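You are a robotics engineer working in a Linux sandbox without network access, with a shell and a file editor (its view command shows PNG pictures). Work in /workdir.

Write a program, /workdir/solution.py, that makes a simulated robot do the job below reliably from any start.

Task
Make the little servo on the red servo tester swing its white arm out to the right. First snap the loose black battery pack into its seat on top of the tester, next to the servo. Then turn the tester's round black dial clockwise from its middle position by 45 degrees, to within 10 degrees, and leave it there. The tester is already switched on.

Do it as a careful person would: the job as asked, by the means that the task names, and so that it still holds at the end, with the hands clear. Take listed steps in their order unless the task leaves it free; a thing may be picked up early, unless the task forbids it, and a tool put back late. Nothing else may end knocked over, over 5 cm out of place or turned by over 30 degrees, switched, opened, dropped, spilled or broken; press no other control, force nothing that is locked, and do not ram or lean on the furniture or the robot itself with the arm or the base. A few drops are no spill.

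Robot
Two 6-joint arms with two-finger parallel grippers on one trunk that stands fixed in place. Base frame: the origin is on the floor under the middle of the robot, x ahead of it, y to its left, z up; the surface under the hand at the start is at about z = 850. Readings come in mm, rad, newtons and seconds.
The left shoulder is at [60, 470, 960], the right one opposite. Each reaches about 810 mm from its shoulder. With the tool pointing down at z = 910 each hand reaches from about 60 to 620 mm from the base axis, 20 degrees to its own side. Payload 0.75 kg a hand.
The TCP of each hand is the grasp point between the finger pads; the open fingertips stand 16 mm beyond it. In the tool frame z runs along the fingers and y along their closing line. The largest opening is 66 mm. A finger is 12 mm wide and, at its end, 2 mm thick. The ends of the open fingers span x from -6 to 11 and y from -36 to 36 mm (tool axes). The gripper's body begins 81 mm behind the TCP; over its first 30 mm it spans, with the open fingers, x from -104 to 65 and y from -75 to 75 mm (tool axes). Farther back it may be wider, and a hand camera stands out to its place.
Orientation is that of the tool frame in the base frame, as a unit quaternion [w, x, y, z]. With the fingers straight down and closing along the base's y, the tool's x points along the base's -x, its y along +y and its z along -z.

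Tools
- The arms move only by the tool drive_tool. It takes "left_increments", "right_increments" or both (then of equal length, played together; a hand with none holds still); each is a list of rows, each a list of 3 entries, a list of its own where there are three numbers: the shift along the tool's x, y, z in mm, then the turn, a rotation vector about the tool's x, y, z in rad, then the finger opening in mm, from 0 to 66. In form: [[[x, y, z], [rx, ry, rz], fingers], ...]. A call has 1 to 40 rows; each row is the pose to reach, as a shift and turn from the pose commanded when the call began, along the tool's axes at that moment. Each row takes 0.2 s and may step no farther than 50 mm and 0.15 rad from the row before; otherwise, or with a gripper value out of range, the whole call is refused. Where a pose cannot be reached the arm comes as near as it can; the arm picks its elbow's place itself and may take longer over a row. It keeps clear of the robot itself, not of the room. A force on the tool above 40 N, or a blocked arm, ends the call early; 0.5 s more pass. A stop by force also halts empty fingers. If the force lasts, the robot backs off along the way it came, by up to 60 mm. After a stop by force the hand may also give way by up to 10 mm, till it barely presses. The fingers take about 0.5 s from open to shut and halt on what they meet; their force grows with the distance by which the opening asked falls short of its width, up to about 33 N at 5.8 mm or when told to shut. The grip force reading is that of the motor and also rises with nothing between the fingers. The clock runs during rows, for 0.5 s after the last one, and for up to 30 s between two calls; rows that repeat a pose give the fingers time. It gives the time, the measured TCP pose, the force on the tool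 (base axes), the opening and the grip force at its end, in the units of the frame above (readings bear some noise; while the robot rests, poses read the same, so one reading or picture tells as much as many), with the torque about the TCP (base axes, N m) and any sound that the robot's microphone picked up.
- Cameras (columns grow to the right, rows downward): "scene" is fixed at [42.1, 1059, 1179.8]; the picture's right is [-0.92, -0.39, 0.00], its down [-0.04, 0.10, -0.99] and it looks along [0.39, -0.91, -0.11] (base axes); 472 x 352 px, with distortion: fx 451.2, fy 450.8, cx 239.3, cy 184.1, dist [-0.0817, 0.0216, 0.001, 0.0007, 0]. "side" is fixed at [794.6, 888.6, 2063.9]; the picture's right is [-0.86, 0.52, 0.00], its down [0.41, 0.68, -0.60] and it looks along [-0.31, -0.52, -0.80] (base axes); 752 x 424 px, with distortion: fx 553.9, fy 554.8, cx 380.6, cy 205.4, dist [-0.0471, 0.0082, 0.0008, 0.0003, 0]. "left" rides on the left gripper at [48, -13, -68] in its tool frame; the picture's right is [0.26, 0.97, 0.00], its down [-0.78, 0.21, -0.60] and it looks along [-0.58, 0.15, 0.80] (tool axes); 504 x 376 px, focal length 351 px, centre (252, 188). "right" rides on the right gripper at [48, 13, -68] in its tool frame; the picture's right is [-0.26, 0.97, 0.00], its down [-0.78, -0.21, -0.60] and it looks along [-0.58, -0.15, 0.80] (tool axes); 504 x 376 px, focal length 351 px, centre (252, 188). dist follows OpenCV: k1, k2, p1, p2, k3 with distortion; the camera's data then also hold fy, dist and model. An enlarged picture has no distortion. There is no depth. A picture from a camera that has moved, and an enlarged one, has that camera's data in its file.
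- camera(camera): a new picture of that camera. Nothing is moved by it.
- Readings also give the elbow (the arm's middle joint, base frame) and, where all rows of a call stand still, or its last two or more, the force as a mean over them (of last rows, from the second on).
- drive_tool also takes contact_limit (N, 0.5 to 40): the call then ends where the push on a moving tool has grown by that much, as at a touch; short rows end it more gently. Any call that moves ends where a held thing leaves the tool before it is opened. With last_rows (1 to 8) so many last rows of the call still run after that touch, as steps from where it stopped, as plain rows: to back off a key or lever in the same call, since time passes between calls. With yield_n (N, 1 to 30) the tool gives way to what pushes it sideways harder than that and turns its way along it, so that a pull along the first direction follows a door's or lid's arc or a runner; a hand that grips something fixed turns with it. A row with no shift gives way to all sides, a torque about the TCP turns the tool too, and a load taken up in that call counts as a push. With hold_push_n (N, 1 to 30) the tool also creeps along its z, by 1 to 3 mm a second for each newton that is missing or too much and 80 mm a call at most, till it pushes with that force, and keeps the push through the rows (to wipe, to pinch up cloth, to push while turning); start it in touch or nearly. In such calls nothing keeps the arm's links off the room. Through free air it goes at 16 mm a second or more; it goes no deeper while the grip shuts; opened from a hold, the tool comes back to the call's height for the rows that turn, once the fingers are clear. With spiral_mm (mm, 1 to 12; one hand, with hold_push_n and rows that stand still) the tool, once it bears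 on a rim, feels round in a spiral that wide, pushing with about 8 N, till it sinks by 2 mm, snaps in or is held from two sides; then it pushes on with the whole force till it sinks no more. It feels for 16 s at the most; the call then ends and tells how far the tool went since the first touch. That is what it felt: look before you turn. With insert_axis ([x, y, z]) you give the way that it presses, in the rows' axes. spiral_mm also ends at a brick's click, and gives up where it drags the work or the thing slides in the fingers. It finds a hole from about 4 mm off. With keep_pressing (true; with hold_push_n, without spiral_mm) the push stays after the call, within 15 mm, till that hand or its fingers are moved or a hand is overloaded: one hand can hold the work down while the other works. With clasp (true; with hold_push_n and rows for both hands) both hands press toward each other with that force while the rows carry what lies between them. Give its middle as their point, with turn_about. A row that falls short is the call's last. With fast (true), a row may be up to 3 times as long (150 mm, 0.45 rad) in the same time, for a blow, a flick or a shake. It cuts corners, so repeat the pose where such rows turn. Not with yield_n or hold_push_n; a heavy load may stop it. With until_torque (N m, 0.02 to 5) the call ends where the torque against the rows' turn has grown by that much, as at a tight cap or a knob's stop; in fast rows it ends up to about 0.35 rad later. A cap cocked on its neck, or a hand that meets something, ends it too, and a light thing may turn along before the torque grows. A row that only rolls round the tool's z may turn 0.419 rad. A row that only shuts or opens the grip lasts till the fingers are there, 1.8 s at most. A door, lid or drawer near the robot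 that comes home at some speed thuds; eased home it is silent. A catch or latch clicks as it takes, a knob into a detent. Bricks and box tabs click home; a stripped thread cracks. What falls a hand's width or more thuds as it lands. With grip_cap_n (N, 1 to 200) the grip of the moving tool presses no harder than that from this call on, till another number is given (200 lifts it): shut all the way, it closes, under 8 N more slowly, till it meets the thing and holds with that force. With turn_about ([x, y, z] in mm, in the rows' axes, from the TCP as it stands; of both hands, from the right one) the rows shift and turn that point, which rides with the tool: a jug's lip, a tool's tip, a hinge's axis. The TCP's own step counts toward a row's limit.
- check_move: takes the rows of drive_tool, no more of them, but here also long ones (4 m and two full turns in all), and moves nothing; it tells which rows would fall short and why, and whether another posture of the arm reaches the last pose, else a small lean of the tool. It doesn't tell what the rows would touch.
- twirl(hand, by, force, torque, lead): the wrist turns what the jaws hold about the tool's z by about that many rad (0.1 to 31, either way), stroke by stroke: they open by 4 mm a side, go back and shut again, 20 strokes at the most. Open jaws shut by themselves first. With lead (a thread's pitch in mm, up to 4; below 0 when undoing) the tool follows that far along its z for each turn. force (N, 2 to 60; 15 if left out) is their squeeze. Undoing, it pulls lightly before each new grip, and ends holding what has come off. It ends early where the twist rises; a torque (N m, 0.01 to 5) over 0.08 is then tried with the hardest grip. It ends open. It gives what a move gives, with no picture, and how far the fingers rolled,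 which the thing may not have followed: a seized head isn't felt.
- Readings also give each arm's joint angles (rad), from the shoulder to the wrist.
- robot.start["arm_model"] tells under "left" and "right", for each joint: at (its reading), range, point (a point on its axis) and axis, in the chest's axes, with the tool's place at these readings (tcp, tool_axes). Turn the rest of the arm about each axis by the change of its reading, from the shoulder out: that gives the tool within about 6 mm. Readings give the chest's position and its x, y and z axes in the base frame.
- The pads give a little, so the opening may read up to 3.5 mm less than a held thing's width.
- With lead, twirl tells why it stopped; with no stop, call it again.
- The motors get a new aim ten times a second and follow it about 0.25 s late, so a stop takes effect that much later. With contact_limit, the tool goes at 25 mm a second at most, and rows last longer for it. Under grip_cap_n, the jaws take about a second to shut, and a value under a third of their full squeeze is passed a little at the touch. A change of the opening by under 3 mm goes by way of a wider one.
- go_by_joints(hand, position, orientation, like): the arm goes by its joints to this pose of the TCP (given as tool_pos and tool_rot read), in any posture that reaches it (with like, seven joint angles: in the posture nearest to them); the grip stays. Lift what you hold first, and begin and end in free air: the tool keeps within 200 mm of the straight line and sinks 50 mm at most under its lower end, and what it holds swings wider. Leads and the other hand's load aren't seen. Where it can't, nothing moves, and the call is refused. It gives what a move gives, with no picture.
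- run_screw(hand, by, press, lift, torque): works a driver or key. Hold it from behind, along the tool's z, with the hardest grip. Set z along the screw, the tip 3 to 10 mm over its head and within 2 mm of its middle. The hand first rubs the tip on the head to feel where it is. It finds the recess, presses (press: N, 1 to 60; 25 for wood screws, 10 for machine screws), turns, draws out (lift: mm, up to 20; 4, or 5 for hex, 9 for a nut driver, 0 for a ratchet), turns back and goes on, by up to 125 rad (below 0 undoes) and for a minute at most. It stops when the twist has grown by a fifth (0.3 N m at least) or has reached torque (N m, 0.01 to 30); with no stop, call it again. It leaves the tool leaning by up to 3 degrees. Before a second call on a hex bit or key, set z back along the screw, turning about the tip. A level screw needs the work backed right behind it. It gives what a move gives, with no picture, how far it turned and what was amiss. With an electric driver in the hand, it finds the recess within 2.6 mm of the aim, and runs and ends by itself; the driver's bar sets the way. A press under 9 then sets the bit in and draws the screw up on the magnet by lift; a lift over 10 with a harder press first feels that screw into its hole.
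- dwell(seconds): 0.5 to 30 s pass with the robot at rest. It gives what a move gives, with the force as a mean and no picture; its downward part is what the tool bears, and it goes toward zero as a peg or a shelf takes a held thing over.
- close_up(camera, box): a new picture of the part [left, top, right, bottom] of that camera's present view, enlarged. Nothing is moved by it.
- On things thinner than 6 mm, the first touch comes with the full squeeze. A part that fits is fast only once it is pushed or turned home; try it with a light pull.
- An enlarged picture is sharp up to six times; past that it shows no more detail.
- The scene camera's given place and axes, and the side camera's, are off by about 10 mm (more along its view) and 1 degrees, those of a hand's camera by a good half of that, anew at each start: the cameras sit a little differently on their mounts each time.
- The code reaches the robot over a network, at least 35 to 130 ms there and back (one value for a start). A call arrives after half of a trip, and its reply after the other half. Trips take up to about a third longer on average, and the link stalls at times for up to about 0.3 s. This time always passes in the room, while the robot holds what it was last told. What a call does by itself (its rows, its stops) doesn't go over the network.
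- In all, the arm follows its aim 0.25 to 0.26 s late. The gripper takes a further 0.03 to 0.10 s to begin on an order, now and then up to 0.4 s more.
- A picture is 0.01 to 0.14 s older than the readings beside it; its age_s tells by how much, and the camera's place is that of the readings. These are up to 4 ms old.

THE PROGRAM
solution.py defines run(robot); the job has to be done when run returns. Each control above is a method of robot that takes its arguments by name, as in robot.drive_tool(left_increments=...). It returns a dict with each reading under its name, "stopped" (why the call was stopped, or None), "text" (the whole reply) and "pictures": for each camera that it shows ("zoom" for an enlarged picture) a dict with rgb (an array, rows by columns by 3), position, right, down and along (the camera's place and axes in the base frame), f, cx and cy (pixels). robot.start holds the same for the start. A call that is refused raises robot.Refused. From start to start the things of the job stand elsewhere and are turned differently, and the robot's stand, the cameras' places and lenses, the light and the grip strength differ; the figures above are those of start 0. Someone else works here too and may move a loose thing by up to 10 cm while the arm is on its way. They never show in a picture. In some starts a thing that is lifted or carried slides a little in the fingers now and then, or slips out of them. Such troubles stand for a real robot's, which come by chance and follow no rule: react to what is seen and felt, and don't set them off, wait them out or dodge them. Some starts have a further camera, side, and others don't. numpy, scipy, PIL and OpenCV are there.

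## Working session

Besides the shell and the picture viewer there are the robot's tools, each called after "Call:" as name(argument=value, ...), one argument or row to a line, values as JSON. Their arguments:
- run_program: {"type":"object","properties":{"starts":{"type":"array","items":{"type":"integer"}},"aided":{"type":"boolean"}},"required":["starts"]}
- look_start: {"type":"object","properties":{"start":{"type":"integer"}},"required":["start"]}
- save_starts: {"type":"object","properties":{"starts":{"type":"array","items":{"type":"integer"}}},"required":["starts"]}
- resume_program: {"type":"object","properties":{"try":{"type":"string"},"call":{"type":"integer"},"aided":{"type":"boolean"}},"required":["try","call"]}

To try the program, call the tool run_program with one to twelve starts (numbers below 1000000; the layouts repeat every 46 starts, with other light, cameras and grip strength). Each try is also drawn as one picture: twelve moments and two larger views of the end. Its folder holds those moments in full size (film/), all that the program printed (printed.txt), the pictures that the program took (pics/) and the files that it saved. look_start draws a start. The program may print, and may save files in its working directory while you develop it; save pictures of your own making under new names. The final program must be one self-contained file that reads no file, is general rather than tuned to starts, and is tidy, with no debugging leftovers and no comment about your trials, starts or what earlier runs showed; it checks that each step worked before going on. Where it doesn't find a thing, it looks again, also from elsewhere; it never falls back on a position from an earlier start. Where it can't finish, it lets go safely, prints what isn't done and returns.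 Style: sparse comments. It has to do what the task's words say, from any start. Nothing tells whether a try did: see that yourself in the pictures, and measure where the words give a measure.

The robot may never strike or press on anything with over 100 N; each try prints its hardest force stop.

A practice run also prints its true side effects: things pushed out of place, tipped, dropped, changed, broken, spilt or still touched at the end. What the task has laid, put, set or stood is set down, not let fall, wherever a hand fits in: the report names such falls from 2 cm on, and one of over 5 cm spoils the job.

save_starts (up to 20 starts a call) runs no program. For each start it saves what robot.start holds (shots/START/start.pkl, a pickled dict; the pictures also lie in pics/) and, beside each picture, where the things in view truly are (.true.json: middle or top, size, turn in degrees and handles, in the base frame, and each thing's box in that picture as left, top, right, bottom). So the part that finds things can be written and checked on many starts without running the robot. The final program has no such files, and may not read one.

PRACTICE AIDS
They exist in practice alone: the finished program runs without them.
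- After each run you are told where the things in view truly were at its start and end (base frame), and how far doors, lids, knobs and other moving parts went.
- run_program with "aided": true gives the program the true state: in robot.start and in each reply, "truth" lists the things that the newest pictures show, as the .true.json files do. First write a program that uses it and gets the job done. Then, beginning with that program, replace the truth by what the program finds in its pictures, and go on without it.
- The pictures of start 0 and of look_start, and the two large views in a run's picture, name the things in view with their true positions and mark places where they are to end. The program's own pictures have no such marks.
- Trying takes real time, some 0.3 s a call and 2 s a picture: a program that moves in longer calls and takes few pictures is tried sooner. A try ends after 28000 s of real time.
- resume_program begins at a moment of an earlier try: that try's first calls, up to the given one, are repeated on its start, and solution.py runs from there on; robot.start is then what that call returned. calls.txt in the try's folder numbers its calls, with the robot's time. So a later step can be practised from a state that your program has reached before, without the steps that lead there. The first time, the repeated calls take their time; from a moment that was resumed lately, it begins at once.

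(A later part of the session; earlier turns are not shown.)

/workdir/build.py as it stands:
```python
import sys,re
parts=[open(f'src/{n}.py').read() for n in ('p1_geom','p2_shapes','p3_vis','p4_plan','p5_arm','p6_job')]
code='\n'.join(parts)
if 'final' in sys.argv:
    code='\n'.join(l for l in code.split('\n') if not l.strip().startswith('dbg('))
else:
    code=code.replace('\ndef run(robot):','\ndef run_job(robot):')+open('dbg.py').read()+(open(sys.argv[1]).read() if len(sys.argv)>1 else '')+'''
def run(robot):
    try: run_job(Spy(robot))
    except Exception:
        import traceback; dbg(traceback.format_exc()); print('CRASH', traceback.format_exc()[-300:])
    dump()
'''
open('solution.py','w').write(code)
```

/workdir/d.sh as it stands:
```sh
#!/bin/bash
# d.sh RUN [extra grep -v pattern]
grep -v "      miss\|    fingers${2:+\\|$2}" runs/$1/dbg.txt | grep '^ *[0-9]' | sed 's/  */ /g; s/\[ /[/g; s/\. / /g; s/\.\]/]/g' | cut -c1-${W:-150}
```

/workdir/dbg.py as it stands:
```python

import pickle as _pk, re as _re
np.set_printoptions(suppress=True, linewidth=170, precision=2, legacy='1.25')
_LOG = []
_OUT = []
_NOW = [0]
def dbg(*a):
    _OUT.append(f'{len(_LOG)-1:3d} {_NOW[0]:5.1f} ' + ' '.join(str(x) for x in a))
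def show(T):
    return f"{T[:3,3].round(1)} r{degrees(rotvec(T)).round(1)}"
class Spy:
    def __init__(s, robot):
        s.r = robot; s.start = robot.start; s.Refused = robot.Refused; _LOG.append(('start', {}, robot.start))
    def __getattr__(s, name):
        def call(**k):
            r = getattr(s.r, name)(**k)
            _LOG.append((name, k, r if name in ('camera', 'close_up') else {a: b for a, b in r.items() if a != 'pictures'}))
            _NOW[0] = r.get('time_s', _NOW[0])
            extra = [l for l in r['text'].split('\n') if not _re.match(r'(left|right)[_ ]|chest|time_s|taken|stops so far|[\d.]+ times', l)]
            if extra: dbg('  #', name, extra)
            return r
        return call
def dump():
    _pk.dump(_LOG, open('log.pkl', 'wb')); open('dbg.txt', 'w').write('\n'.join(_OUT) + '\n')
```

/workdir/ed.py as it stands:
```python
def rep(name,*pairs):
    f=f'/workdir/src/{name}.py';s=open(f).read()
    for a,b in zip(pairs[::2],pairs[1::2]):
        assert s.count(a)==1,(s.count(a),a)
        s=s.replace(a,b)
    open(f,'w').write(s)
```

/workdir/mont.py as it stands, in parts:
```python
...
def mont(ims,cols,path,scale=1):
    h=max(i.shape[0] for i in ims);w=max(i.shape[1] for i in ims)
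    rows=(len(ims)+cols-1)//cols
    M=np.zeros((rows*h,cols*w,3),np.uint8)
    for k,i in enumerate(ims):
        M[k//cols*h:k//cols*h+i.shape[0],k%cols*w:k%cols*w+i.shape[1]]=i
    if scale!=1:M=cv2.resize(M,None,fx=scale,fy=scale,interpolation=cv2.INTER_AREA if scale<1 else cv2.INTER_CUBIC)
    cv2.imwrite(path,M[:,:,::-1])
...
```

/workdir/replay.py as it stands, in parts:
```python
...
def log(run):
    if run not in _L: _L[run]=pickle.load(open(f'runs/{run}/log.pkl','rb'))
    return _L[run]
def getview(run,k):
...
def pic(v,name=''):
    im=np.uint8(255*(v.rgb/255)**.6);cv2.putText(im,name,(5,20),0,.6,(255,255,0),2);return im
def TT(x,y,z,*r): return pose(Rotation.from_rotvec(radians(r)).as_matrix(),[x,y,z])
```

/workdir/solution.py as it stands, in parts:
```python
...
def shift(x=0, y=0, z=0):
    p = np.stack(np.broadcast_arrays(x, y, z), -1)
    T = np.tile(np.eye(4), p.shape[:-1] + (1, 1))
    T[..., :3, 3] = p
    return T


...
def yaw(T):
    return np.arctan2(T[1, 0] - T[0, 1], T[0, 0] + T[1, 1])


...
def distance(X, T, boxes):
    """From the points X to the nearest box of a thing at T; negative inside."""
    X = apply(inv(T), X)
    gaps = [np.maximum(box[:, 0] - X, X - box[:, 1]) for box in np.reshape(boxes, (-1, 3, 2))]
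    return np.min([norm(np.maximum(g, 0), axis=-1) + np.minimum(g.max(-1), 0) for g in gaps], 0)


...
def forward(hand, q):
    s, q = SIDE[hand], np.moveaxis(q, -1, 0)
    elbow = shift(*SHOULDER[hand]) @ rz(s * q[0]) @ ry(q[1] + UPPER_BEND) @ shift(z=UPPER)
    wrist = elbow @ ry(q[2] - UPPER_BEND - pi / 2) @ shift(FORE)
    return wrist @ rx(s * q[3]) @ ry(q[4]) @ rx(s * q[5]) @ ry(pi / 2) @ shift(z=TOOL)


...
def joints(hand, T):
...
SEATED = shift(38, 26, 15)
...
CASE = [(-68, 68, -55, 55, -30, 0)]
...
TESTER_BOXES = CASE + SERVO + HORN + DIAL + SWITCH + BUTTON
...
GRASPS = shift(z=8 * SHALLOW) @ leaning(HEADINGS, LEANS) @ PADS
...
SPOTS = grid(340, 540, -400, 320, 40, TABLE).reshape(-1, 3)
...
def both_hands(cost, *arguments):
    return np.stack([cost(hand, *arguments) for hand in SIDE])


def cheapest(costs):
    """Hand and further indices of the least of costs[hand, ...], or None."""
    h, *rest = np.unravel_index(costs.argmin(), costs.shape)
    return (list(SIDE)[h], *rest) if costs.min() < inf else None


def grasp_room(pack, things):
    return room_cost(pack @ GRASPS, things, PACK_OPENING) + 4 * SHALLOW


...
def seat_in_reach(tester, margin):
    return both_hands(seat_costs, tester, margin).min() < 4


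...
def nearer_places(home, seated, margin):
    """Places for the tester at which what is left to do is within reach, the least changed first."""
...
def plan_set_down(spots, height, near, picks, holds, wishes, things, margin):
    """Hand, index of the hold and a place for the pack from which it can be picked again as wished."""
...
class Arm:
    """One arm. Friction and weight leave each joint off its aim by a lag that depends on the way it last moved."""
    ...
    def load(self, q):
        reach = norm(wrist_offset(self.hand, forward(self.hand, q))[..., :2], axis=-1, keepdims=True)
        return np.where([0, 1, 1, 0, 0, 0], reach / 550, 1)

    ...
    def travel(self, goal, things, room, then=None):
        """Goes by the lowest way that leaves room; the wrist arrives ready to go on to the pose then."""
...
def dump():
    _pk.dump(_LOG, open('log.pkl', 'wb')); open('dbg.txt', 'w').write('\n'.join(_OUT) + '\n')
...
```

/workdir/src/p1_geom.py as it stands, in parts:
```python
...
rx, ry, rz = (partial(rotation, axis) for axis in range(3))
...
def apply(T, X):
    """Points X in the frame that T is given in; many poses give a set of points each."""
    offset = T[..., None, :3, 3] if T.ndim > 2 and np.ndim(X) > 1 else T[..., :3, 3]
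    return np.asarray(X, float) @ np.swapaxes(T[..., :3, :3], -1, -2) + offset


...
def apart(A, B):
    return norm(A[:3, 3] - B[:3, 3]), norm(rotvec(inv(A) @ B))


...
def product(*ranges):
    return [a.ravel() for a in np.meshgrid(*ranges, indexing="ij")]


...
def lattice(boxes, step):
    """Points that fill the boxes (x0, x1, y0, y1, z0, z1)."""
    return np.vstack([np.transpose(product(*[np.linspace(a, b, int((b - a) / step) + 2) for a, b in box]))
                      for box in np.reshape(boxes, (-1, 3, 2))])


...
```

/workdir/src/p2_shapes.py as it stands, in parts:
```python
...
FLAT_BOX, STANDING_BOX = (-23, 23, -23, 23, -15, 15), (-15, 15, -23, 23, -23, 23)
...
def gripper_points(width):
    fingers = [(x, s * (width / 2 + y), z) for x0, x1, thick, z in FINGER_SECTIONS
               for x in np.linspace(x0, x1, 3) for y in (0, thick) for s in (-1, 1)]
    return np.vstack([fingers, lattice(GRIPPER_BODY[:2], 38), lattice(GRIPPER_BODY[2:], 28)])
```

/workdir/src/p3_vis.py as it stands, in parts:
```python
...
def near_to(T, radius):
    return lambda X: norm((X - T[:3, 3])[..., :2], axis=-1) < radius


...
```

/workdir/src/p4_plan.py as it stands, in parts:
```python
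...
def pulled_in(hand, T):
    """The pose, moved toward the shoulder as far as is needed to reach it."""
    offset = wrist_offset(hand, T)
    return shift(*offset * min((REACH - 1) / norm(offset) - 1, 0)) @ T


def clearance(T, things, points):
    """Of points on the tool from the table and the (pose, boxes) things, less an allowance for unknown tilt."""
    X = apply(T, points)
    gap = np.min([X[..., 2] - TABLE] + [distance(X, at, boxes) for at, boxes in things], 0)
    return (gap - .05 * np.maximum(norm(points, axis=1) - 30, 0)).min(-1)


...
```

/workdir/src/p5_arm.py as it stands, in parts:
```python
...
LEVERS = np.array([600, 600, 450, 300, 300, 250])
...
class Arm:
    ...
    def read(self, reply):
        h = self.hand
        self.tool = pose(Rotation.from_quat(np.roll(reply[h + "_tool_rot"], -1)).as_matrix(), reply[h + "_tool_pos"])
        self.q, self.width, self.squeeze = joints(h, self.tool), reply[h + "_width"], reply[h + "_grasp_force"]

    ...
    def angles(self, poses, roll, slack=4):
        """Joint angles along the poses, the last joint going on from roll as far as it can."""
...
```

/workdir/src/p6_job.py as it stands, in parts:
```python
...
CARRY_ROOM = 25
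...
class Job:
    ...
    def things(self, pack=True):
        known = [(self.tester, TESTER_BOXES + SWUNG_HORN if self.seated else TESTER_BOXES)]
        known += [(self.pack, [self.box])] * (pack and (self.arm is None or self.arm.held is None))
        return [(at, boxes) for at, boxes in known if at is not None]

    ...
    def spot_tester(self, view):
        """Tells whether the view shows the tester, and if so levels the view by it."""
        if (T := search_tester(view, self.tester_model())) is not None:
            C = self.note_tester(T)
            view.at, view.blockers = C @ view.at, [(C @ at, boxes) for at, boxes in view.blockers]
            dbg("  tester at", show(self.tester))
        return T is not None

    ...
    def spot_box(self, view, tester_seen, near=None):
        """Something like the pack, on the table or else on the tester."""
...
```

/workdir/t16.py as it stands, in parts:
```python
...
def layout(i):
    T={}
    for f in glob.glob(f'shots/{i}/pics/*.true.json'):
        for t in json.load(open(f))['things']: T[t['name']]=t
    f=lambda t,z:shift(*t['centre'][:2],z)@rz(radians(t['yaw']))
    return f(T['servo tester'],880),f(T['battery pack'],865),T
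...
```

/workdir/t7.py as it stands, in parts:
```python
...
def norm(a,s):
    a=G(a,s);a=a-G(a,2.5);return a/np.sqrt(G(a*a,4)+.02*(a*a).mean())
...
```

```bash
cd /workdir; for r in $(ls runs | grep "^0\(1[5-9]\|2\)"); do [ -f runs/$r/dbg.txt ] && W=130 ./d.sh $r | grep "gripped [0-9]\|held moved" | python3 -c "
import sys,re
prev='';out=[]
for l in sys.stdin:
    if 'held moved' in l:
        v=[float(x) for x in re.findall(r'-?[0-9.]+',l.split('moved')[1])]
        if max(map(abs,v[:3]))>4 or max(map(abs,v[3:]))>4: out.append(('lift' if 'gripped' in prev else 'later')+str(v))
    prev=l
if out: print('$r',*out)
"; done
```

```text
016_start0 later[0.6, 15.3, -11.9, 17.7, 0.1, -2.3]
018_start10 lift[1.0, -1.5, -0.9, -4.4, -2.0, 0.0] later[-0.2, 0.3, -3.4, 4.4, 1.4, 0.2]
018_start20 lift[0.1, -0.9, -13.7, 0.6, 0.2, -0.2]
019_start20 later[-0.0, 3.5, -9.6, 3.5, 2.0, 0.0]
021_start11 lift[1.6, 0.8, -18.2, -0.4, 0.5, 0.4]
021_start12 later[6.4, 1.6, -15.7, 5.3, 9.1, 2.5]
021_start13 later[-0.1, 1.0, -2.9, -4.1, -0.6, 0.5]
021_start16 later[0.1, 2.8, -6.4, -0.7, 2.0, 0.4] later[0.3, -0.6, -6.0, -4.0, -1.2, 0.1] later[0.2, -0.6, -5.4, -2.5, -0.9, -0.0] later[-0.2, -0.1, -5.6, -2.2, -0.0, 0.0] later[0.4, -1.3, -8.3, -10.8, -1.4, 0.1] later[-0.4, -0.8, -3.7, -5.2, 0.7, 0.1] lift[0.7, 0.3, -18.0, -0.5, -0.1, 1.5] later[0.3, -0.9, -6.9, -5.3, -1.2, 0.1] later[-0.1, -0.4, -4.1, -3.1, -0.3, 0.3]
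021_start18 later[-0.8, -0.2, -8.8, 2.4, 0.5, 0.1]
022_start16 lift[0.1, -1.4, -13.2, -1.0, 0.1, 0.1] lift[-1.9, 1.1, 0.9, 4.2, 1.8, -0.4] later[0.7, -0.5, -5.0, -4.6, -4.5, 0.7]
022_start17 lift[-0.2, -0.6, -19.8, 0.1, 0.2, -0.6]
022_start19 later[0.0, 1.3, -10.6, -3.6, 1.4, 0.3]
```

```bash
cd /workdir; python3 build.py; cat > t28.py <<'E'
import sys
from t16 import *
import solution as S
def setup(i):
    T,B,W=layout(i);ty=W['practice board']['centre'][1] if 'practice board' in W else T[1,3]+170
    clutter=np.array([[506+d*.64,ty-62+d*.77,850] for d in (-22,0,22)]+[[570+a,ty+b,850] for a in(-25,0,25) for b in(-35,0,35)]+[[538,ty+135,850],[528,ty+62,850]])
    if not seat_in_reach(T,12): T=next(nearer_places(T,False,22))
    wishes=both_hands(seat_costs,T,12);things=[(T,TESTER_BOXES)]
    P=lambda B:grasp_room(B,things)+both_hands(arm_cost,B@GRASPS,12)
    if not cheapest(P(B)+wishes):
        free=(norm(SPOTS[:,None]-clutter,axis=-1).min(1)>55)&(distance(SPOTS,T,CASE)>65)
        B=plan_set_down(SPOTS[free],15,B,P(B),GRASPS,wishes,things,27)[2]
    h,k=cheapest(P(B)+wishes)
    return T,B,h,k
import pickle,os
if not os.path.exists('carry.pkl'): pickle.dump([setup(i) for i in range(36)],open('carry.pkl','wb'))
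H=float(sys.argv[1]); R=float(sys.argv[2])
out=[]
for i,(T,B,h,k) in enumerate(pickle.load(open('carry.pkl','rb'))):
    a=Arm.__new__(Arm);a.hand=h;a.tool=shift(z=20)@B@GRASPS[k];a.q=joints(h,a.tool);a.width=46;a.held=inv(GRASPS[k])
    got=[];a.play=lambda qs,free=True:got.append(np.array(qs))
    over=lambda z:T@shift(z=z)@SEATED@GRASPS[k]
    t=time.time();a.travel(over(H),[(T,TESTER_BOXES)],R,over(0))
    P=forward(h,got[0])@a.held
    out.append(f'{i}:{P[:,2,3].max()-895:.0f}/{len(P)}/{degrees(yaw(T)):.0f}')
print(*out,time.time()-t)
E
python3 t28.py 35 25; python3 t28.py 28 22
```

```text
0:70/53/-29 1:95/54/-13 2:50/46/-139 3:95/44/161 4:35/14/-113 5:70/52/-20 6:35/20/-76 7:35/21/-116 8:95/31/16 9:70/52/-14 10:35/13/154 11:35/17/174 12:130/50/46 13:70/48/126 14:35/26/-112 15:130/48/55 16:95/26/122 17:95/53/-8 18:70/44/174 19:36/22/-89 20:35/20/135 21:38/31/-59 22:35/11/-96 23:35/13/153 24:50/43/-161 25:72/54/-48 26:95/59/37 27:129/52/41 28:95/58/-25 29:35/20/146 30:35/20/-115 31:35/18/-115 32:50/19/-42 33:95/56/-24 34:70/54/-43 35:95/54/90 0.1659388542175293
0:70/54/-29 1:70/51/-13 2:35/45/-139 3:95/45/161 4:28/15/-113 5:70/53/-20 6:28/20/-76 7:28/21/-116 8:95/31/16 9:70/53/-14 10:28/13/154 11:35/18/174 12:130/50/46 13:70/48/126 14:38/28/-112 15:130/49/55 16:95/27/122 17:70/52/-8 18:70/45/174 19:32/22/-89 20:35/21/135 21:38/32/-59 22:28/11/-96 23:28/13/153 24:50/43/-161 25:51/52/-48 26:95/59/37 27:129/52/41 28:95/59/-25 29:35/21/146 30:28/20/-115 31:28/18/-115 32:35/17/-42 33:95/56/-24 34:70/55/-43 35:95/54/90 0.16331076622009277
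```

```bash
cd /workdir; cat > t29.py <<'E'
import sys,pickle
from t16 import *
H=float(sys.argv[1]); R=float(sys.argv[2]); FAR=[float(x) for x in sys.argv[3].split(',')]; ROLL=int(sys.argv[4])
def travel(self, goal, things, room, then=None):
        points = gripper_points(round(self.width))
        points = np.vstack([points, apply(self.held, lattice([(-24, 24, -24, 24, -15, 15)], 12))])
        ends = np.array([self.tool, pulled_in(self.hand, goal)])
        last = self.angles(ends[1:], joints(self.hand, goal if then is None else then)[5], 25)[0]
        r,a=product(FAR,radians(range(0,360,30)))
        vias=shift(r*cos(a),r*sin(a))
        vias=vias[np.argsort(norm((vias@ends[1]-ends[0])[:,:3,3],axis=1)+r)]
        for lift in (0, 15, 30, 40, 50, 60, 70, 85, 105, 140, 190):
          for roll,via in itertools.product(range(ROLL+1),[np.eye(4),*vias]):
            tops = [pulled_in(self.hand, shift(z=max(ends[:, 2, 3].min() + lift - T[2, 3], 0)) @ T) for T in (ends[0],via@ends[1],ends[1])]
            first=self.angles(tops[:1], self.q[5], inf)[0]
            corners = [self.q, first, np.r_[first[:5],last[5] if roll else first[5]],*self.angles(tops[1:], last[5], inf), last]
            qs = [self.q]
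            for a, b in zip(corners, corners[1:]):
                qs += list(np.linspace(a, b, int(np.ceil(norm((b - a) * LEVERS) / 32 - .01)) + 1)[1:])
            path = forward(self.hand, np.array(qs))
            gaps = clearance(path, things, points)
            gone = np.r_[0, np.cumsum(norm(np.diff(qs, axis=0) * LEVERS, axis=1))]
            if (gaps > np.minimum(room, np.minimum(gaps[0] + gone / 8, gaps[-1] + (gone[-1] - gone) / 8)) - 2).all():
                return qs,roll,via
out=[];hs=[]
for i,(T,B,h,k) in enumerate(pickle.load(open('carry.pkl','rb'))):
    a=Arm.__new__(Arm);a.hand=h;a.tool=shift(z=20)@B@GRASPS[k];a.q=joints(h,a.tool);a.width=46;a.held=inv(GRASPS[k])
    over=lambda z:T@shift(z=z)@SEATED@GRASPS[k]
    t=time.time();qs,roll,via=travel(a,over(H),[(T,TESTER_BOXES)],R,over(0))
    P=forward(h,np.array(qs))@a.held;hs.append((P[:,2,3].max()-895,len(P),time.time()-t))
    out.append(f'{i}:{P[:,2,3].max()-895:.0f}/{len(P)}{"r"*roll}{"v"*int(via[:2,3].any())}')
print(*out,np.mean(hs,0),np.max(hs,0))
E
python3 t29.py 30 24 100 0;python3 t29.py 30 24 100 1; python3 t29.py 30 24 100,170 0;python3 t29.py 30 24 90,150 1
```

```text
0:53/55v 1:50/49v 2:30/48v 3:33/43v 4:30/16v 5:43/54v 6:33/19v 7:33/21v 8:62/34v 9:50/54v 10:30/15v 11:30/18v 12:100/58v 13:30/50v 14:34/23v 15:78/53v 16:33/26v 17:50/50v 18:33/47v 19:33/20v 20:33/26v 21:33/32v 22:30/11v 23:30/10v 24:31/47v 25:32/55v 26:63/63v 27:101/62v 28:53/55v 29:30/21v 30:34/19v 31:33/19v 32:40/15 33:52/52v 34:43/56v 35:33/56v [42.82 37.56  0.84] [101.14  63.     2.35]
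0:53/55v 1:40/63rv 2:30/48v 3:33/43v 4:30/16v 5:43/54v 6:33/19v 7:33/21v 8:62/34v 9:50/54v 10:30/15v 11:30/18v 12:100/58v 13:30/50v 14:34/23v 15:78/53v 16:33/26v 17:50/50v 18:33/47v 19:33/20v 20:33/26v 21:33/32v 22:30/11v 23:30/10v 24:31/47v 25:32/64rv 26:53/73rv 27:101/62v 28:53/55v 29:30/21v 30:34/19v 31:33/19v 32:40/15 33:52/52v 34:43/56v 35:33/56v [42.28 38.47  1.92] [101.14  73.     5.55]
0:40/56v 1:40/49v 2:30/54v 3:33/43v 4:30/16v 5:30/52v 6:33/19v 7:33/21v 8:32/38v 9:50/54v 10:30/15v 11:30/18v 12:50/48v 13:36/60v 14:34/23v 15:50/50v 16:33/26v 17:50/50v 18:33/47v 19:33/20v 20:33/26v 21:33/32v 22:30/11v 23:30/10v 24:31/47v 25:36/59v 26:63/63v 27:50/49v 28:53/55v 29:30/21v 30:34/19v 31:33/19v 32:40/15 33:52/52v 34:43/56v 35:39/62v [37.81 37.64  1.62] [62.67 63.    5.15]
0:40/54v 1:40/48v 2:30/57rv 3:32/42v 4:30/15v 5:30/51v 6:33/18v 7:33/21v 8:32/36v 9:50/52v 10:30/14v 11:30/17v 12:50/48v 13:34/57v 14:33/23v 15:50/49v 16:32/25v 17:50/49v 18:33/46v 19:32/20v 20:32/25v 21:36/34v 22:30/11v 23:30/10v 24:31/46v 25:35/57v 26:54/73rv 27:50/48v 28:52/54v 29:30/20v 30:33/19v 31:32/18v 32:40/15 33:50/53v 34:30/73rv 35:37/60v [36.95 37.72  3.75] [54.36 73.   11.39]
```

```bash
cd /workdir; cp -r src old/src_022; python3 - <<'E'
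from ed import rep
rep('p5_arm','''LEVERS = np.array([600, 600, 450, 300, 300, 250])
''','''LEVERS = np.array([600, 600, 450, 300, 300, 250])
LIFTS = (0, 15, 30, 45, 60, 75, 90, 110, 140, 190)
DETOURS = [np.eye(4)] + [rz(a) @ shift(-160) @ rz(-a) for a in radians([0, 25, -25, 50, -50, 75, -75, 100, -100])]
''',
'''        for lift in (0, 15, 30, 45, 60, 80, 105, 140, 190):
            tops = [pulled_in(self.hand, shift(z=max(ends[:, 2, 3].min() + lift - T[2, 3], 0)) @ T) for T in ends]
''','''        ways = itertools.product(LIFTS, DETOURS[:1] if self.held is None else DETOURS)
        for lift, detour in sorted(ways, key=lambda way: way[0] + norm((way[1] @ ends[1] - ends[0])[:2, 3]) / 50
                                   + norm(way[1][:2, 3]) / 5):
            tops = [pulled_in(self.hand, shift(z=max(ends[:, 2, 3].min() + lift - T[2, 3], 0)) @ T)
                    for T in (ends[0], detour @ ends[1], ends[1])]
''')
rep('p6_job','arm.travel(over(35), self.things(), CARRY_ROOM, over(0))','arm.travel(over(30), self.things(), CARRY_ROOM, over(0))')
E
python3 build.py; python3 t28.py 30 25;  python3 t28.py 30 23
```

```text
0:65/53/-29 1:35/53/-13 2:50/46/-139 3:38/51/161 4:30/16/-113 5:65/52/-20 6:39/26/-76 7:37/27/-116 8:36/38/16 9:65/52/-14 10:30/13/154 11:31/23/174 12:51/51/46 13:35/60/126 14:39/28/-112 15:51/53/55 16:36/34/122 17:80/52/-8 18:38/55/174 19:37/23/-89 20:35/21/135 21:36/39/-59 22:32/30/-96 23:30/13/153 24:50/43/-161 25:37/61/-48 26:68/69/37 27:51/52/41 28:80/55/-25 29:30/20/146 30:38/29/-115 31:30/18/-115 32:50/20/-42 33:50/54/-24 34:65/54/-43 35:38/63/90 0.5492193698883057
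0:65/53/-29 1:35/53/-13 2:35/45/-139 3:38/51/161 4:30/15/-113 5:65/52/-20 6:39/26/-76 7:37/27/-116 8:36/38/16 9:65/52/-14 10:30/13/154 11:31/23/174 12:51/51/46 13:31/56/126 14:39/28/-112 15:51/53/55 16:36/34/122 17:80/52/-8 18:36/54/174 19:37/23/-89 20:35/21/135 21:36/39/-59 22:30/22/-96 23:30/13/153 24:50/43/-161 25:37/61/-48 26:68/69/37 27:51/52/41 28:58/61/-25 29:30/20/146 30:38/29/-115 31:30/18/-115 32:35/17/-42 33:50/54/-24 34:65/54/-43 35:38/63/90 0.5420422554016113
```

```bash
cd /workdir; python3 - <<'E'
from ed import rep
rep('p5_arm','''LIFTS = (0, 15, 30, 45, 60, 75, 90, 110, 140, 190)
DETOURS = [np.eye(4)] + [rz(a) @ shift(-160) @ rz(-a) for a in radians([0, 25, -25, 50, -50, 75, -75, 100, -100])]
''','''LIFTS = (0, 15, 30, 45, 60, 75, 90, 110, 140, 190)
DETOURS = [shift(-160 * cos(a), 160 * sin(a)) for a in radians(range(-100, 101, 25))]
''',
'''        ways = itertools.product(LIFTS, DETOURS[:1] if self.held is None else DETOURS)
        for lift, detour in sorted(ways, key=lambda way: way[0] + norm((way[1] @ ends[1] - ends[0])[:2, 3]) / 50
                                   + norm(way[1][:2, 3]) / 5):
            tops = [pulled_in(self.hand, shift(z=max(ends[:, 2, 3].min() + lift - T[2, 3], 0)) @ T)
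                    for T in (ends[0], detour @ ends[1], ends[1])]
''','''        detours = [] if self.held is None else sorted(DETOURS @ ends[1], key=lambda T: apart(T, ends[0])[0])
        for lift, via in [(lift, via) for lift in LIFTS for via in [ends[1]] + detours * (lift > 40)]:
            tops = [pulled_in(self.hand, shift(z=max(ends[:, 2, 3].min() + lift - T[2, 3], 0)) @ T)
                    for T in (ends[0], via, ends[1])]
''')
rep('p6_job','CARRY_ROOM = 25','CARRY_ROOM = 24')
E
python3 build.py; python3 t28.py 30 24
```

```text
0:59/62/-29 1:35/53/-13 2:35/45/-139 3:43/53/161 4:30/15/-113 5:59/62/-20 6:38/22/-76 7:35/23/-116 8:36/38/16 9:50/56/-14 10:30/13/154 11:35/18/174 12:51/51/46 13:36/59/126 14:38/28/-112 15:51/53/55 16:41/36/122 17:68/62/-8 18:41/55/174 19:33/22/-89 20:35/21/135 21:38/32/-59 22:35/12/-96 23:30/13/153 24:36/55/-161 25:42/64/-48 26:68/69/37 27:51/52/41 28:50/56/-25 29:35/21/146 30:30/20/-115 31:30/18/-115 32:35/24/-42 33:50/54/-24 34:58/64/-43 35:43/66/90 0.3015024662017822
```

```bash
cd /workdir; W=150 ./d.sh 022_start22 "    tester\|    label\|None" | sed -n '/FORCED/,/SEAT/p' | cut -c1-125 | head -50;  W=150 ./d.sh 022_start19 "    tester\|    label\|None" | sed -n '/slipped/,/SEAT/p' | cut -c1-125| head -75
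```

```text
 74 168.4 FORCED DROP at [65.9 10.7 48.3] r[-0.5 -0.4 -2.9]
 76 170.9 TROUBLE the pack slipped out of the fingers
 82 179.6 tester at [581.3 101.5 880 ] r[0 0 -99.9]
 82 179.6 boxes 0.64 [553 -3] 15; 0.53 [549 -2] 23; 0.22 [722 -74] 15;
 84 184.4 tester at [580.6 102.6 880 ] r[0 -0 -100.4]
 84 184.4 boxes 0.54 [551 -16] 15; 0.53 [549 -11] 23;
 87 192.3 boxes 0.82 [546 -34] 15;
 88 192.3 pack at [550.6 -16.4 873 ] r[-0 -0 -176] side
 88 192.3 MOVE PACK right 32 [420 0 873] r[-0 -0 -90] False
 93 212.1 boxes 0.90 [538 -34] 15; -0.00 [559 29] 15;
 93 212.1 close right 80 32 0.5 jump [13.4 16.5 0 ] r[0 0 -88] q [0.94 0.76 0.93 -0.64 1.02 -2.05]
 93 212.1 TROUBLE something has been moved
 97 229.0 tester at [581.9 101.5 880 ] r[0 -0 -100]
 97 229.0 boxes 0.62 [557 2] 15; 0.57 [539 -25] 23; 0.43 [637 173] 15;
 99 234.2 boxes 0.82 [539 -25] 15; 0.67 [537 -23] 23;
102 241.3 boxes 0.75 [538 -9] 15;
103 241.3 pack at [539.2 -25 873 ] r[0 0 104] side
103 241.3 MOVE PACK right 41 [500 -40 873] r[0 0 90] False
107 258.1 boxes 0.99 [537 -34] 15; -0.00 [511 11] 15;
107 258.1 close right 80 41 0.3 jump [-7.9 3.8 0 ] r[0 0 -8] q [0.86 0.74 0.86 -0.33 1.11 -2.45]
109 260.2 boxes 0.63 [539 -34] 15; -0.00 [535 12] 15;
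109 260.2 close right 30 41 0.4 jump [-1 -1.5 0 ] r[0 0 8] q [0.87 0.82 0.9 -0.41 1.07 -2.24]
112 265.2 gripped 29.4 32.4 off [0 0.5 -3.6] r[0.1 0.3 0.2]
116 274.1 set down [-1.1 -1.4 -1.7] r[-0.6 -0.5 -0.5]
124 297.5 tester at [582 102 880] r[0 -0 -99.9]
124 297.5 boxes 0.58 [502 -26] 15; 0.52 [520 -9] 23; 0.44 [640 173] 15;
126 302.5 tester at [578.2 103.2 880 ] r[0 -0 -100.5]
126 302.5 boxes 0.88 [496 -31] 15; 0.75 [497 -31] 23;
129 309.3 boxes 0.57 [505 -5] 15; 0.42 [506 -24] 15;
130 309.3 pack at [495.8 -31.4 873 ] r[0 0 92] side
130 309.3 MOVE PACK right 9 [500 -40 865] r[0 0 -75] True
134 324.8 boxes 0.90 [496 -38] 15;
134 324.8 close right 80 9 0.4 jump [-6.8 -0.4 0 ] r[0 0 -4] q [0.58 0.66 1.06 0.59 1.13 1.94]
136 326.8 boxes 0.66 [497 -37] 15;
136 326.8 close right 30 9 0.4 jump [1.6 -0.7 0 ] r[0 0 4] q [0.6 0.69 1.17 0.61 0.97 1.93]
139 332.2 gripped 47.6 32.6 off [0.9 0.3 1.8] r[-0.5 -0 0.4]
143 346.6 set down [-4.7 0.3 -2.6] r[0.2 -0.4 0.5]
151 368.9 tester at [582.1 101.5 880 ] r[0 -0 -100]
151 368.9 boxes 0.66 [504 -31] 23; 0.65 [507 -31] 15; 0.43 [635 170] 23;
153 373.7 tester at [578.9 102.8 880 ] r[-0 -0 -100.5]
153 373.7 boxes 0.95 [500 -35] 23; 0.61 [499 -27] 15;
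154 373.7 pack at [499.4 -40.2 865 ] r[0 0 102.6] up
154 373.7 MOVE PACK right 40 [460 -40 865] r[0 0 180] False
158 393.6 close right 80 40 0.1 jump [-2.6 1.7 -6.5] r[5.1 0.2 -2.5] q [0.87 0.68 0.96 -0.27 1.17 -2.42]
160 395.6 close right 30 40 0.1 jump [1.4 -2.5 0.7] r[-2.2 -0.5 0 ] q [0.86 0.77 0.97 -0.23 1.14 -2.4 ]
163 400.2 gripped 43.5 33.1 off [-1.1 0.3 -1.9] r[0.2 0.3 -0.1]
165 402.2 held moved [0.2 -2.8 1 ] r[-2.1 0.4 -0.3]
168 412.8 held moved [-0.2 0.4 -0 ] r[0.4 0.2 -0 ]
170 418.6 set down [0.5 -0.1 0.6] r[0.8 -0.7 0.4]
178 440.8 tester at [582.5 101.4 880 ] r[-0 -0 -99.9]
 29 62.8 TROUBLE the pack slipped out of the fingers
 35 71.3 tester at [562 -72.4 880 ] r[0 0 -89.2]
 35 71.3 boxes 0.61 [550 -175] 15; 0.41 [535 -203] 23; -0.00 [611 -105] 23;
 37 76.3 tester at [559.4 -72.1 880 ] r[0 0 -87.3]
 37 76.3 boxes 0.38 [546 -191] 15; 0.36 [547 -191] 23;
 37 76.3 boxes -0.00 [503 -87] 23; -0.00 [503 -87] 15; -0.00 [551 -149] 23;
 40 80.5 tester at [558 -72.6 880 ] r[0 -0 -87.3]
 40 80.5 boxes 0.88 [533 -207] 15; 0.58 [541 -204] 23;
 43 87.3 boxes 0.50 [512 -242] 15; -0.00 [551 -166] 15; -0.00 [479 -201] 15;
 44 87.3 pack at [532.6 -207.4 873 ] r[0 0 64] side
 44 87.3 MOVE PACK right 9 [540 -240 865] r[0 0 -75] True
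 46 94.7 boxes 0.64 [540 -210] 15; -0.00 [503 -173] 15; -0.00 [561 -245] 15;
 46 94.7 close right 80 9 0.5 jump [1.4 -8 0 ] r[0 0 84] q [0.3 0.31 1.65 0.62 0.83 1.99]
 46 94.7 TROUBLE something has been moved
 48 99.8 tester at [559.2 -70.9 880 ] r[-0 0 -88.9]
 48 99.8 boxes 1.00 [530 -204] 15; 0.88 [533 -201] 23; 0.00 [607 -109] 23;
 50 105.9 tester at [548.9 -71.8 880 ] r[0 0 -86.7]
 50 105.9 boxes 0.74 [529 -209] 15; 0.56 [537 -203] 23;
 53 115.9 boxes 0.43 [520 -249] 15; -0.00 [550 -169] 15; -0.00 [475 -201] 15;
 57 130.0 boxes 0.80 [538 -202] 15;
 58 130.0 pack at [529.2 -208.6 873 ] r[0 0 64] side
 58 130.0 MOVE PACK right 9 [540 -240 865] r[-0 -0 -105] True
 62 147.1 boxes 0.64 [539 -210] 15; -0.00 [503 -170] 15;
 62 147.1 close right 80 9 0.5 jump [3.3 -9.1 0 ] r[0 0 82] q [0.3 0.3 1.67 0.63 0.82 1.97]
 62 147.1 TROUBLE something has been moved
 64 152.1 tester at [559.9 -70.6 880 ] r[0 0 -88.7]
 64 152.1 boxes 1.00 [531 -203] 15; 0.86 [534 -201] 23; -0.00 [607 -81] 23;
 66 157.8 tester at [548.7 -71.8 880 ] r[0 0 -86.6]
 66 157.8 boxes 0.65 [527 -209] 15; 0.61 [536 -203] 23; -0.00 [507 -157] 23;
 69 167.0 boxes 0.61 [506 -208] 15;
 70 167.0 pack at [527.2 -208.8 873 ] r[-0 -0 -126] side
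 70 167.0 MOVE PACK right 18 [540 -240 873] r[0 0 -15] False
 73 179.7 boxes 1.00 [537 -214] 15;
 73 179.7 close right 80 18 0.1 jump [-2 11.2 0 ] r[0 0 10] q [0.69 0.54 1.18 -0.41 1.33 -1.74]
 75 182.0 boxes 0.75 [533 -209] 15;
 75 182.0 close right 30 18 0.1 jump [-2.4 -6.5 0 ] r[0 0 0] q [0.65 0.54 1.36 -0.42 1.08 -1.86]
 78 187.2 gripped 29.2 33.3 off [1.6 0.6 -1.6] r[-0 -0.2 -0.3]
 83 209.4 set down [-5.5 -3.7 6.9] r[1.6 -1 0.8]
 89 219.2 tester at [560.4 -70 880 ] r[0 -0 -88.8]
 89 219.2 boxes 1.00 [543 -234] 15; 0.32 [536 -243] 23; -0.00 [607 -69] 23;
 91 225.3 tester at [547.3 -71.2 880 ] r[-0 -0 -86.5]
 91 225.3 boxes 0.67 [539 -240] 15; 0.52 [539 -239] 23;
 94 235.4 boxes 0.65 [557 -255] 15;
 95 235.4 pack at [539 -240 873] r[0 0 164] side
 95 235.4 MOVE PACK right 29 [500 -240 873] r[0 0 135] False
 97 243.8 boxes 1.00 [546 -247] 15;
 97 243.8 close right 80 29 0.1 jump [-8.8 4.6 0 ] r[0 0 -2] q [0.59 0.4 1.41 -0.35 1.08 -2.15]
 99 245.9 boxes 0.83 [544 -242] 15;
 99 245.9 close right 30 29 0.1 jump [4 -4 0] r[0 0 0] q [0.57 0.47 1.48 -0.39 0.96 -2.07]
102 251.1 gripped 47.7 32.8 off [-2.7 -0.8 2.5] r[-0.4 0.5 -0.5]
106 260.5 set down [0.3 -0.9 -1.8] r[-0.3 -0.2 0.2]
112 269.9 tester at [562.5 -73.3 880 ] r[0 -0 -89.4]
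112 269.9 boxes -0.00 [611 -109] 23; -0.00 [611 -109] 15; -0.13 [614 137] 15;
112 269.9 boxes -0.00 [547 -53] 23; -0.00 [547 -53] 15; -0.00 [495 -57] 23;
114 277.1 boxes 0.90 [502 -246] 15; 0.39 [501 -239] 23;
117 283.6 boxes 0.99 [517 -244] 15;
118 283.6 pack at [502 -246 873] r[0 0 132] side
118 283.6 MOVE PACK right 9 [500 -280 865] r[0 0 165] True
120 292.9 boxes 0.65 [495 -250] 15; 0.20 [544 -249] 15;
120 292.9 close right 80 9 0.4 jump [2.3 7.9 0 ] r[0 0 2] q [0.21 0.79 0.82 0.55 1.84 1.11]
122 295.5 boxes 0.68 [493 -244] 15;
122 295.5 close right 30 9 0.4 jump [5.4 -3 0 ] r[0 0 -6] q [0.23 0.76 1.04 0.53 1.68 0.99]
125 301.1 gripped 48.9 33.0 off [-1.2 -0.1 1.6] r[0 0.4 -0 ]
129 316.7 set down [-11 1.7 -5.6] r[-0.2 -0.9 0.2]
135 329.1 tester at [559.3 -70.1 880 ] r[-0 -0 -88.9]
135 329.1 boxes 0.65 [515 -275] 15; 0.60 [516 -276] 23; -0.00 [607 -105] 23;
137 336.4 boxes 0.79 [506 -308] 23; 0.51 [505 -304] 15;
138 336.4 pack at [501.1 -308.9 865 ] r[0 0 -18.8] up
138 336.4 SEAT ('right', 19) 0.4
158 384.6 TROUBLE the pack slipped out of the fingers
164 395.6 tester at [560.7 -74.3 880 ] r[-0 -0 -89.5]
164 395.6 boxes 0.10 [558 -189] 15; -0.00 [607 -109] 23; 0.00 [607 -109] 15;
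164 395.6 boxes -0.00 [495 -61] 23; -0.00 [495 -61] 15; -0.00 [591 -89] 23;
166 402.2 boxes 0.90 [550 -225] 15; 0.60 [556 -220] 23;
169 409.4 boxes 0.68 [539 -232] 15;
```

```bash
cd /workdir; python3 - <<'E'
from ed import rep
rep('p3_vis','''def search_box(view, level, things, allowed, boxes=(FLAT_BOX, STANDING_BOX)):''',
'''def search_box(view, level, things, allowed, boxes=(FLAT_BOX, STANDING_BOX), guess=None):''',
'''            T = tries[scores.argmax()]
        found.append((T, box, scores.max()))
''','''            k = np.argmax(scores + (0 if guess is None else .2 * (tries[:, :3, 0] @ guess[:3, 0]) ** 2))
            T = tries[k]
        found.append((T, box, scores[k]))
''')
rep('p6_job','''        T, box, _ = self.spot_box(view, self.spot_tester(view), T) or (T, None, 0)
''','''        T, box, score = self.spot_box(view, self.spot_tester(view), T) or (T, None, 0)
''','self.examine_side(T, box)):','self.examine_side(T, box, score)):',
'def examine_side(self, T, box):','def examine_side(self, T, box, score):',
'''            if view and (found := search_box(view, T[2, 3] - box[5], [], near_to(T, 45), [box])):
''','''            if view and (found := search_box(view, T[2, 3] - box[5], [], near_to(T, 45), guess=T)):
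                if found[2] > score + .1 and (found[1] != box or abs(sin(yaw(found[0]) - yaw(T))) > .4):
                    return self.examine_side(*found)
''',
'near_to(guess, 45), [self.box]):','near_to(guess, 45), [self.box], guess):')
E
python3 build.py; cat > t30.py <<'E'
exec(open('replay.py').read())
for run,k,lev,T in (('022_start19',46,850,TT(532.6,-207.4,873,0,0,64)),('022_start19',62,850,TT(532.6,-207.4,873,0,0,64)),('022_start19',43,850,TT(532.6,-207.4,873,0,0,64)),('022_start19',53,850,TT(532.6,-207.4,873,0,0,64)),('022_start19',57,850,TT(532.6,-207.4,873,0,0,64)),('022_start22',87,850,TT(550.6,-16.4,873,0,0,-176)),('022_start22',93,850,TT(550.6,-16.4,873,0,0,-176)),('022_start22',129,850,TT(496,-31,873,0,0,92))):
    L=log(run);k-=L[k][0]!='camera'
    v,tool=getview(run,k);f=search_box(v,lev,[],near_to(T,45),guess=T)
    print(run,k,f and (show(f[0]),f[1],round(f[2],2)))
E
python3 t30.py
```

```text
022_start19 46 ('[ 523.2 -217.2  873. ] r[ 0.  0. 64.]', (-15, 15, -23, 23, -23, 23), 0.61)
022_start19 62 ('[ 521.6 -215.6  873. ] r[ 0.  0. 66.]', (-15, 15, -23, 23, -23, 23), 0.69)
022_start19 43 ('[ 522.8 -232.6  865. ] r[ 0.  0. 64.]', (-23, 23, -23, 23, -15, 15), 0.66)
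022_start19 53 ('[ 522. -233.  865.] r[ 0.  0. 64.]', (-23, 23, -23, 23, -15, 15), 0.66)
022_start19 57 ('[ 539.  -202.4  873. ] r[ 0.  0. 58.]', (-15, 15, -23, 23, -23, 23), 0.8)
022_start22 87 ('[545.8 -33.8 873. ] r[ 0.  0. 98.]', (-15, 15, -23, 23, -23, 23), 0.82)
022_start22 93 ('[538.4 -34.6 873. ] r[ 0.  0. 98.]', (-15, 15, -23, 23, -23, 23), 0.9)
022_start22 129 ('[505.4 -25.8 865. ] r[ 0.  0. 92.]', (-23, 23, -23, 23, -15, 15), 0.97)
```

```bash
cd /workdir; python3 - <<'E'
from ed import rep
rep('p6_job','near_to(T, 45), guess=T)):','near_to(T, 45), [box], T)):',
'if found[2] > score + .1 and (found[1] != box or abs(sin(yaw(found[0]) - yaw(T))) > .4):','if found[2] > score + .1 and abs(sin(yaw(found[0]) - yaw(T))) > .4:')
E
python3 build.py;  W=150 ./d.sh 022_start16 "    tester\|    label\|None\|boxes\|close " | sed -n '/ 8[0-9] /,$p' | cut -c1-125| head -70
```

```text
 82 171.1 tester at [531.1 7.6 880 ] r[0 -0 124.4]
 85 177.1 pack at [421.5 -131.9 865 ] r[0 0 73.3] up
 85 177.1 SEAT ('right', 41) 0.6
100 209.1 gripped 42.8 32.1 off [0.1 -0.4 0.9] r[-0.1 0 0.1]
102 210.9 held moved [0.4 0.7 -1.7] r[-2.5 -0.7 0.3]
104 218.0 held moved [0.2 0 -2.9] r[-2.1 -0.4 0.2]
104 218.0 past the pack [-0.1 -0 -0 ] r[0 0 -0] 0.15 2
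107 225.3 peck [0 0] [-1.7 -0.2 5.6] r[-0.1 0.1 -0.2] -> [-1.5 0.1 5.6] r[-0.2 -0 -0.2] False
109 227.3 held moved [-0.2 -0.3 -2.6] r[-2.6 0.1 -0.1]
109 227.3 past the pack [-0 -0 0] r[0 0 0] 0.0 0
109 227.3 TROUBLE a pose is out of the right arm's reach
111 234.2 held moved [-0.1 -0.5 -2.5] r[-3.4 -0.3 -0.1]
113 240.0 set down [0.2 -0.4 1 ] r[-0.9 -0.6 -0.5]
122 253.6 tester at [535.5 4.7 880 ] r[0 -0 122.6]
124 259.3 tester at [533.3 5.5 880 ] r[-0 0 123.5]
125 259.3 pack at [422.5 -123.5 865 ] r[0 0 71.9] up
125 259.3 SEAT ('right', 41) 0.5
139 286.4 gripped 43.0 31.9 off [0.9 -1.5 2.3] r[-0.1 -0.3 0.2]
141 288.1 held moved [1.1 -0 -0.1] r[-0.9 -0.3 0.3]
143 295.6 held moved [0.3 -0.3 -3 ] r[-3.3 -0.9 0.1]
143 295.6 past the pack [0 -0.1 0 ] r[-0 -0 -0] 0.22 2
146 302.7 # drive_tool ['heard: snap']
146 302.7 peck [0 0] [-0.9 0.5 5.2] r[0.1 0.1 0.1] -> [0.2 1 2.3] r[0.3 -0.2 -0.3] True
152 311.8 tester at [534.3 3.2 880 ] r[-0 0 122.1]
153 311.8 in seat [1.4 -0.3 -2.8] r[2.1 -1.2 0.5]
154 311.8 mark 0.0 2.28
154 311.8 dial 0.1
154 311.8 SLIDE ('left', 386) [13.8 3.1 0 ] r[-0 0 12]
163 341.3 gripped servo 49.5 17.5
164 343.5 # drive_tool ['heard: pop']
164 343.5 slid [-0.5 -3 1.1] r[-0 -0.3 0.1]
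165 346.7 TROUBLE the pack has come loose
171 355.3 tester at [526.9 12.9 880 ] r[0 -0 126.6]
173 360.9 tester at [525.3 10.6 880 ] r[-0 0 127]
174 360.9 pack at [477.6 21.9 895 ] r[0 0 131.3] up
174 360.9 MOVE PACK right 41 [380 80 865] r[0 0 120] False
183 388.4 gripped 43.1 32.1 off [-1.9 -0.8 -0.7] r[-0.3 0.1 -0.3]
185 390.2 held moved [-1.9 -3.1 1.1] r[-2.1 0.2 0.2]
187 394.1 held moved [0 0.4 -4 ] r[1 -0.3 -0 ]
189 399.6 set down [-2.7 1.2 1.5] r[-0.7 -0.6 -0.5]
195 408.3 tester at [528.5 8.1 880 ] r[0 0 126.9]
198 413.4 pack at [383 70.6 865 ] r[0 0 117.6] up
198 413.4 SEAT ('right', 41) 0.7
212 435.7 gripped 43.2 31.9 off [1.5 -1.5 1.1] r[-0.5 -0.4 -0.1]
214 437.5 held moved [1.8 -1.8 1.5] r[-0.7 0.3 0.1]
216 440.9 held moved [-0.1 -0.1 -0 ] r[-0.2 0.1 -0 ]
216 440.9 past the pack [0 -0 0] r[-0 0 -0] 0.0 0
218 444.9 # drive_tool ['heard: snap']
219 448.1 peck [0 0] [0.1 0.2 4.7] r[0 0.1 -0.1] -> [0.5 1 4.9] r[0 0.2 0 ] True
225 456.4 tester at [525.8 8.4 880 ] r[0 0 127.8]
226 456.4 in seat [1.7 -0.2 -3.8] r[1.8 -1.5 0.3]
227 456.4 mark 0.0 2.33
227 456.4 dial 0.0
227 456.4 DIAL ('left', 3, 454) -45
234 477.1 mark -2.0 1.63
234 477.1 dial 0.1
237 483.3 gripped dial 23.1 9.5 off [2.1 -0.8 0.3] r[0.1 0.3 -0 ]
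238 486.8 turned -32 -> 32.4
244 496.2 tester at [526 11.7 880 ] r[0 -0 126.4]
245 496.2 in seat [-0.9 0.4 -2.5] r[-3.4 0.4 0.2]
246 496.2 mark 28.0 1.73
246 496.2 dial 29.9
246 496.2 DIAL ('left', 3, 454) -15
251 503.2 mark 29.000000000000004 1.57
251 503.2 dial 29.8
254 509.9 gripped dial 22.9 9.6 off [1.3 -1.1 1.6] r[0.1 0.4 0 ]
255 512.5 turned -15 -> 45.2
261 521.1 tester at [526.3 10.4 880 ] r[0 -0 125.8]
262 521.1 in seat [-0.5 0.4 -4.4] r[-3.3 0.3 0.2]
263 521.1 mark 43.0 1.76
```

```bash
cd /workdir; for r in $(ls runs | grep "^02"); do W=130 ./d.sh $r | grep "past the pack" | head -1 | awk -v r=$r '{print r,$1,$(NF-1),$NF}'; done | tee /tmp/pp.txt; cat > t31.py <<'E'
exec(open('replay.py').read())
ims=[]
for l in open('/tmp/pp.txt'):
    run,k,a,b=l.split();v,tool=getview(run,int(k));ims.append(pic(v,f'{run} {a} {b}'))
mont(ims[:12],4,'v/a.png',.62)
E
python3 t31.py
```

```text
020_start3 31 0.89 16
021_start11 108 0.62 31
021_start12 50 0.8 48
021_start15 50 0.83 49
021_start16 73 0.0 0
021_start18 30 0.88 60
021_start8 47 0.67 28
021_start9 33 0.62 20
022_start16 104 0.15 2
022_start19 260 0.65 72
022_start21 155 0.67 57
022_start22 201 0.57 45
```

View /workdir/v/a.png

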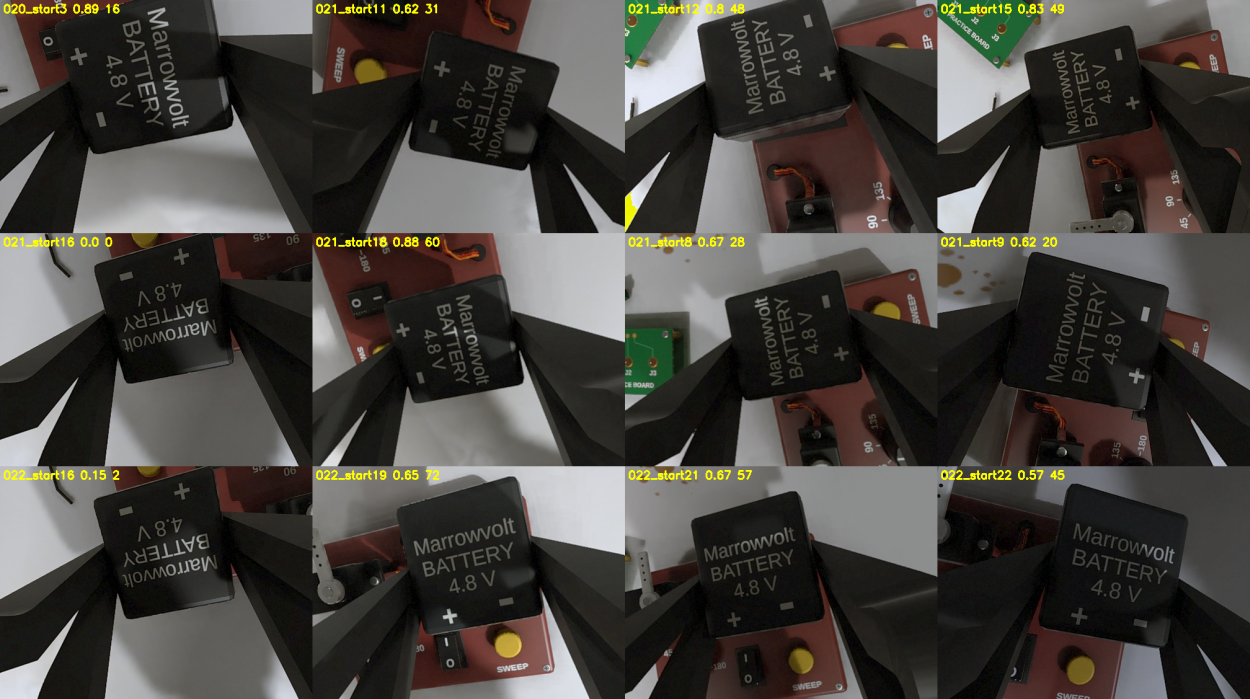

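```bash
cd /workdir; cat > t32.py <<'E'
import re,glob
from t16 import layout,np
for f in sorted(glob.glob('runs/0[012]*/dbg.txt')):
    s=int(f.split('start')[1].split('/')[0])%46
    t=open(f).read()
    if s>35: continue
    T,B,_=layout(s)
    num=lambda m:np.array([float(x) for x in m.split()[:2]])
    p=re.findall(r'pack at \[([^\]]*)\]',t);q=re.findall(r'tester at \[([^\]]*)\]',t)
    j=[np.linalg.norm(num(m)) for m in re.findall(r'jump \[([^\]]*)\]',t)]
    if p and q: print(f.split('/')[1][:3],s,round(np.linalg.norm(num(p[0])-B[:2,3])),round(np.linalg.norm(num(q[0])-T[:2,3])),round(max(j+[0])),t.count('not where it was'),end=' | ')
E
python3 t32.py
```

```text
013 3 143 5 0 9 | 014 3 11 5 9 0 | 016 0 10 10 20 0 | 016 3 11 5 9 1 | 017 1 8 13 15 6 | 017 10 11 6 8 0 | 017 24 9 8 9 0 | 017 4 24 9 17 0 | 018 10 12 6 5 0 | 018 14 2 4 3 1 | 018 20 1 4 6 0 | 018 4 25 9 16 0 | 019 2 7 13 12 0 | 019 20 1 4 12 1 | 019 35 4 4 12 0 | 019 6 12 5 17 0 | 019 7 5 2 8 0 | 019 8 3 1 10 0 | 020 3 11 5 9 2 | 021 11 5 7 8 0 | 021 12 4 6 5 0 | 021 13 18 22 9 0 | 021 15 11 3 11 0 | 021 16 15 2 12 8 | 021 18 9 3 10 0 | 021 8 3 1 9 0 | 021 9 12 2 17 0 | 022 12 4 7 10 0 | 022 16 15 2 13 0 | 022 17 16 8 11 0 | 022 19 11 4 15 2 | 022 21 7 4 15 0 | 022 22 7 8 21 0 | 
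```

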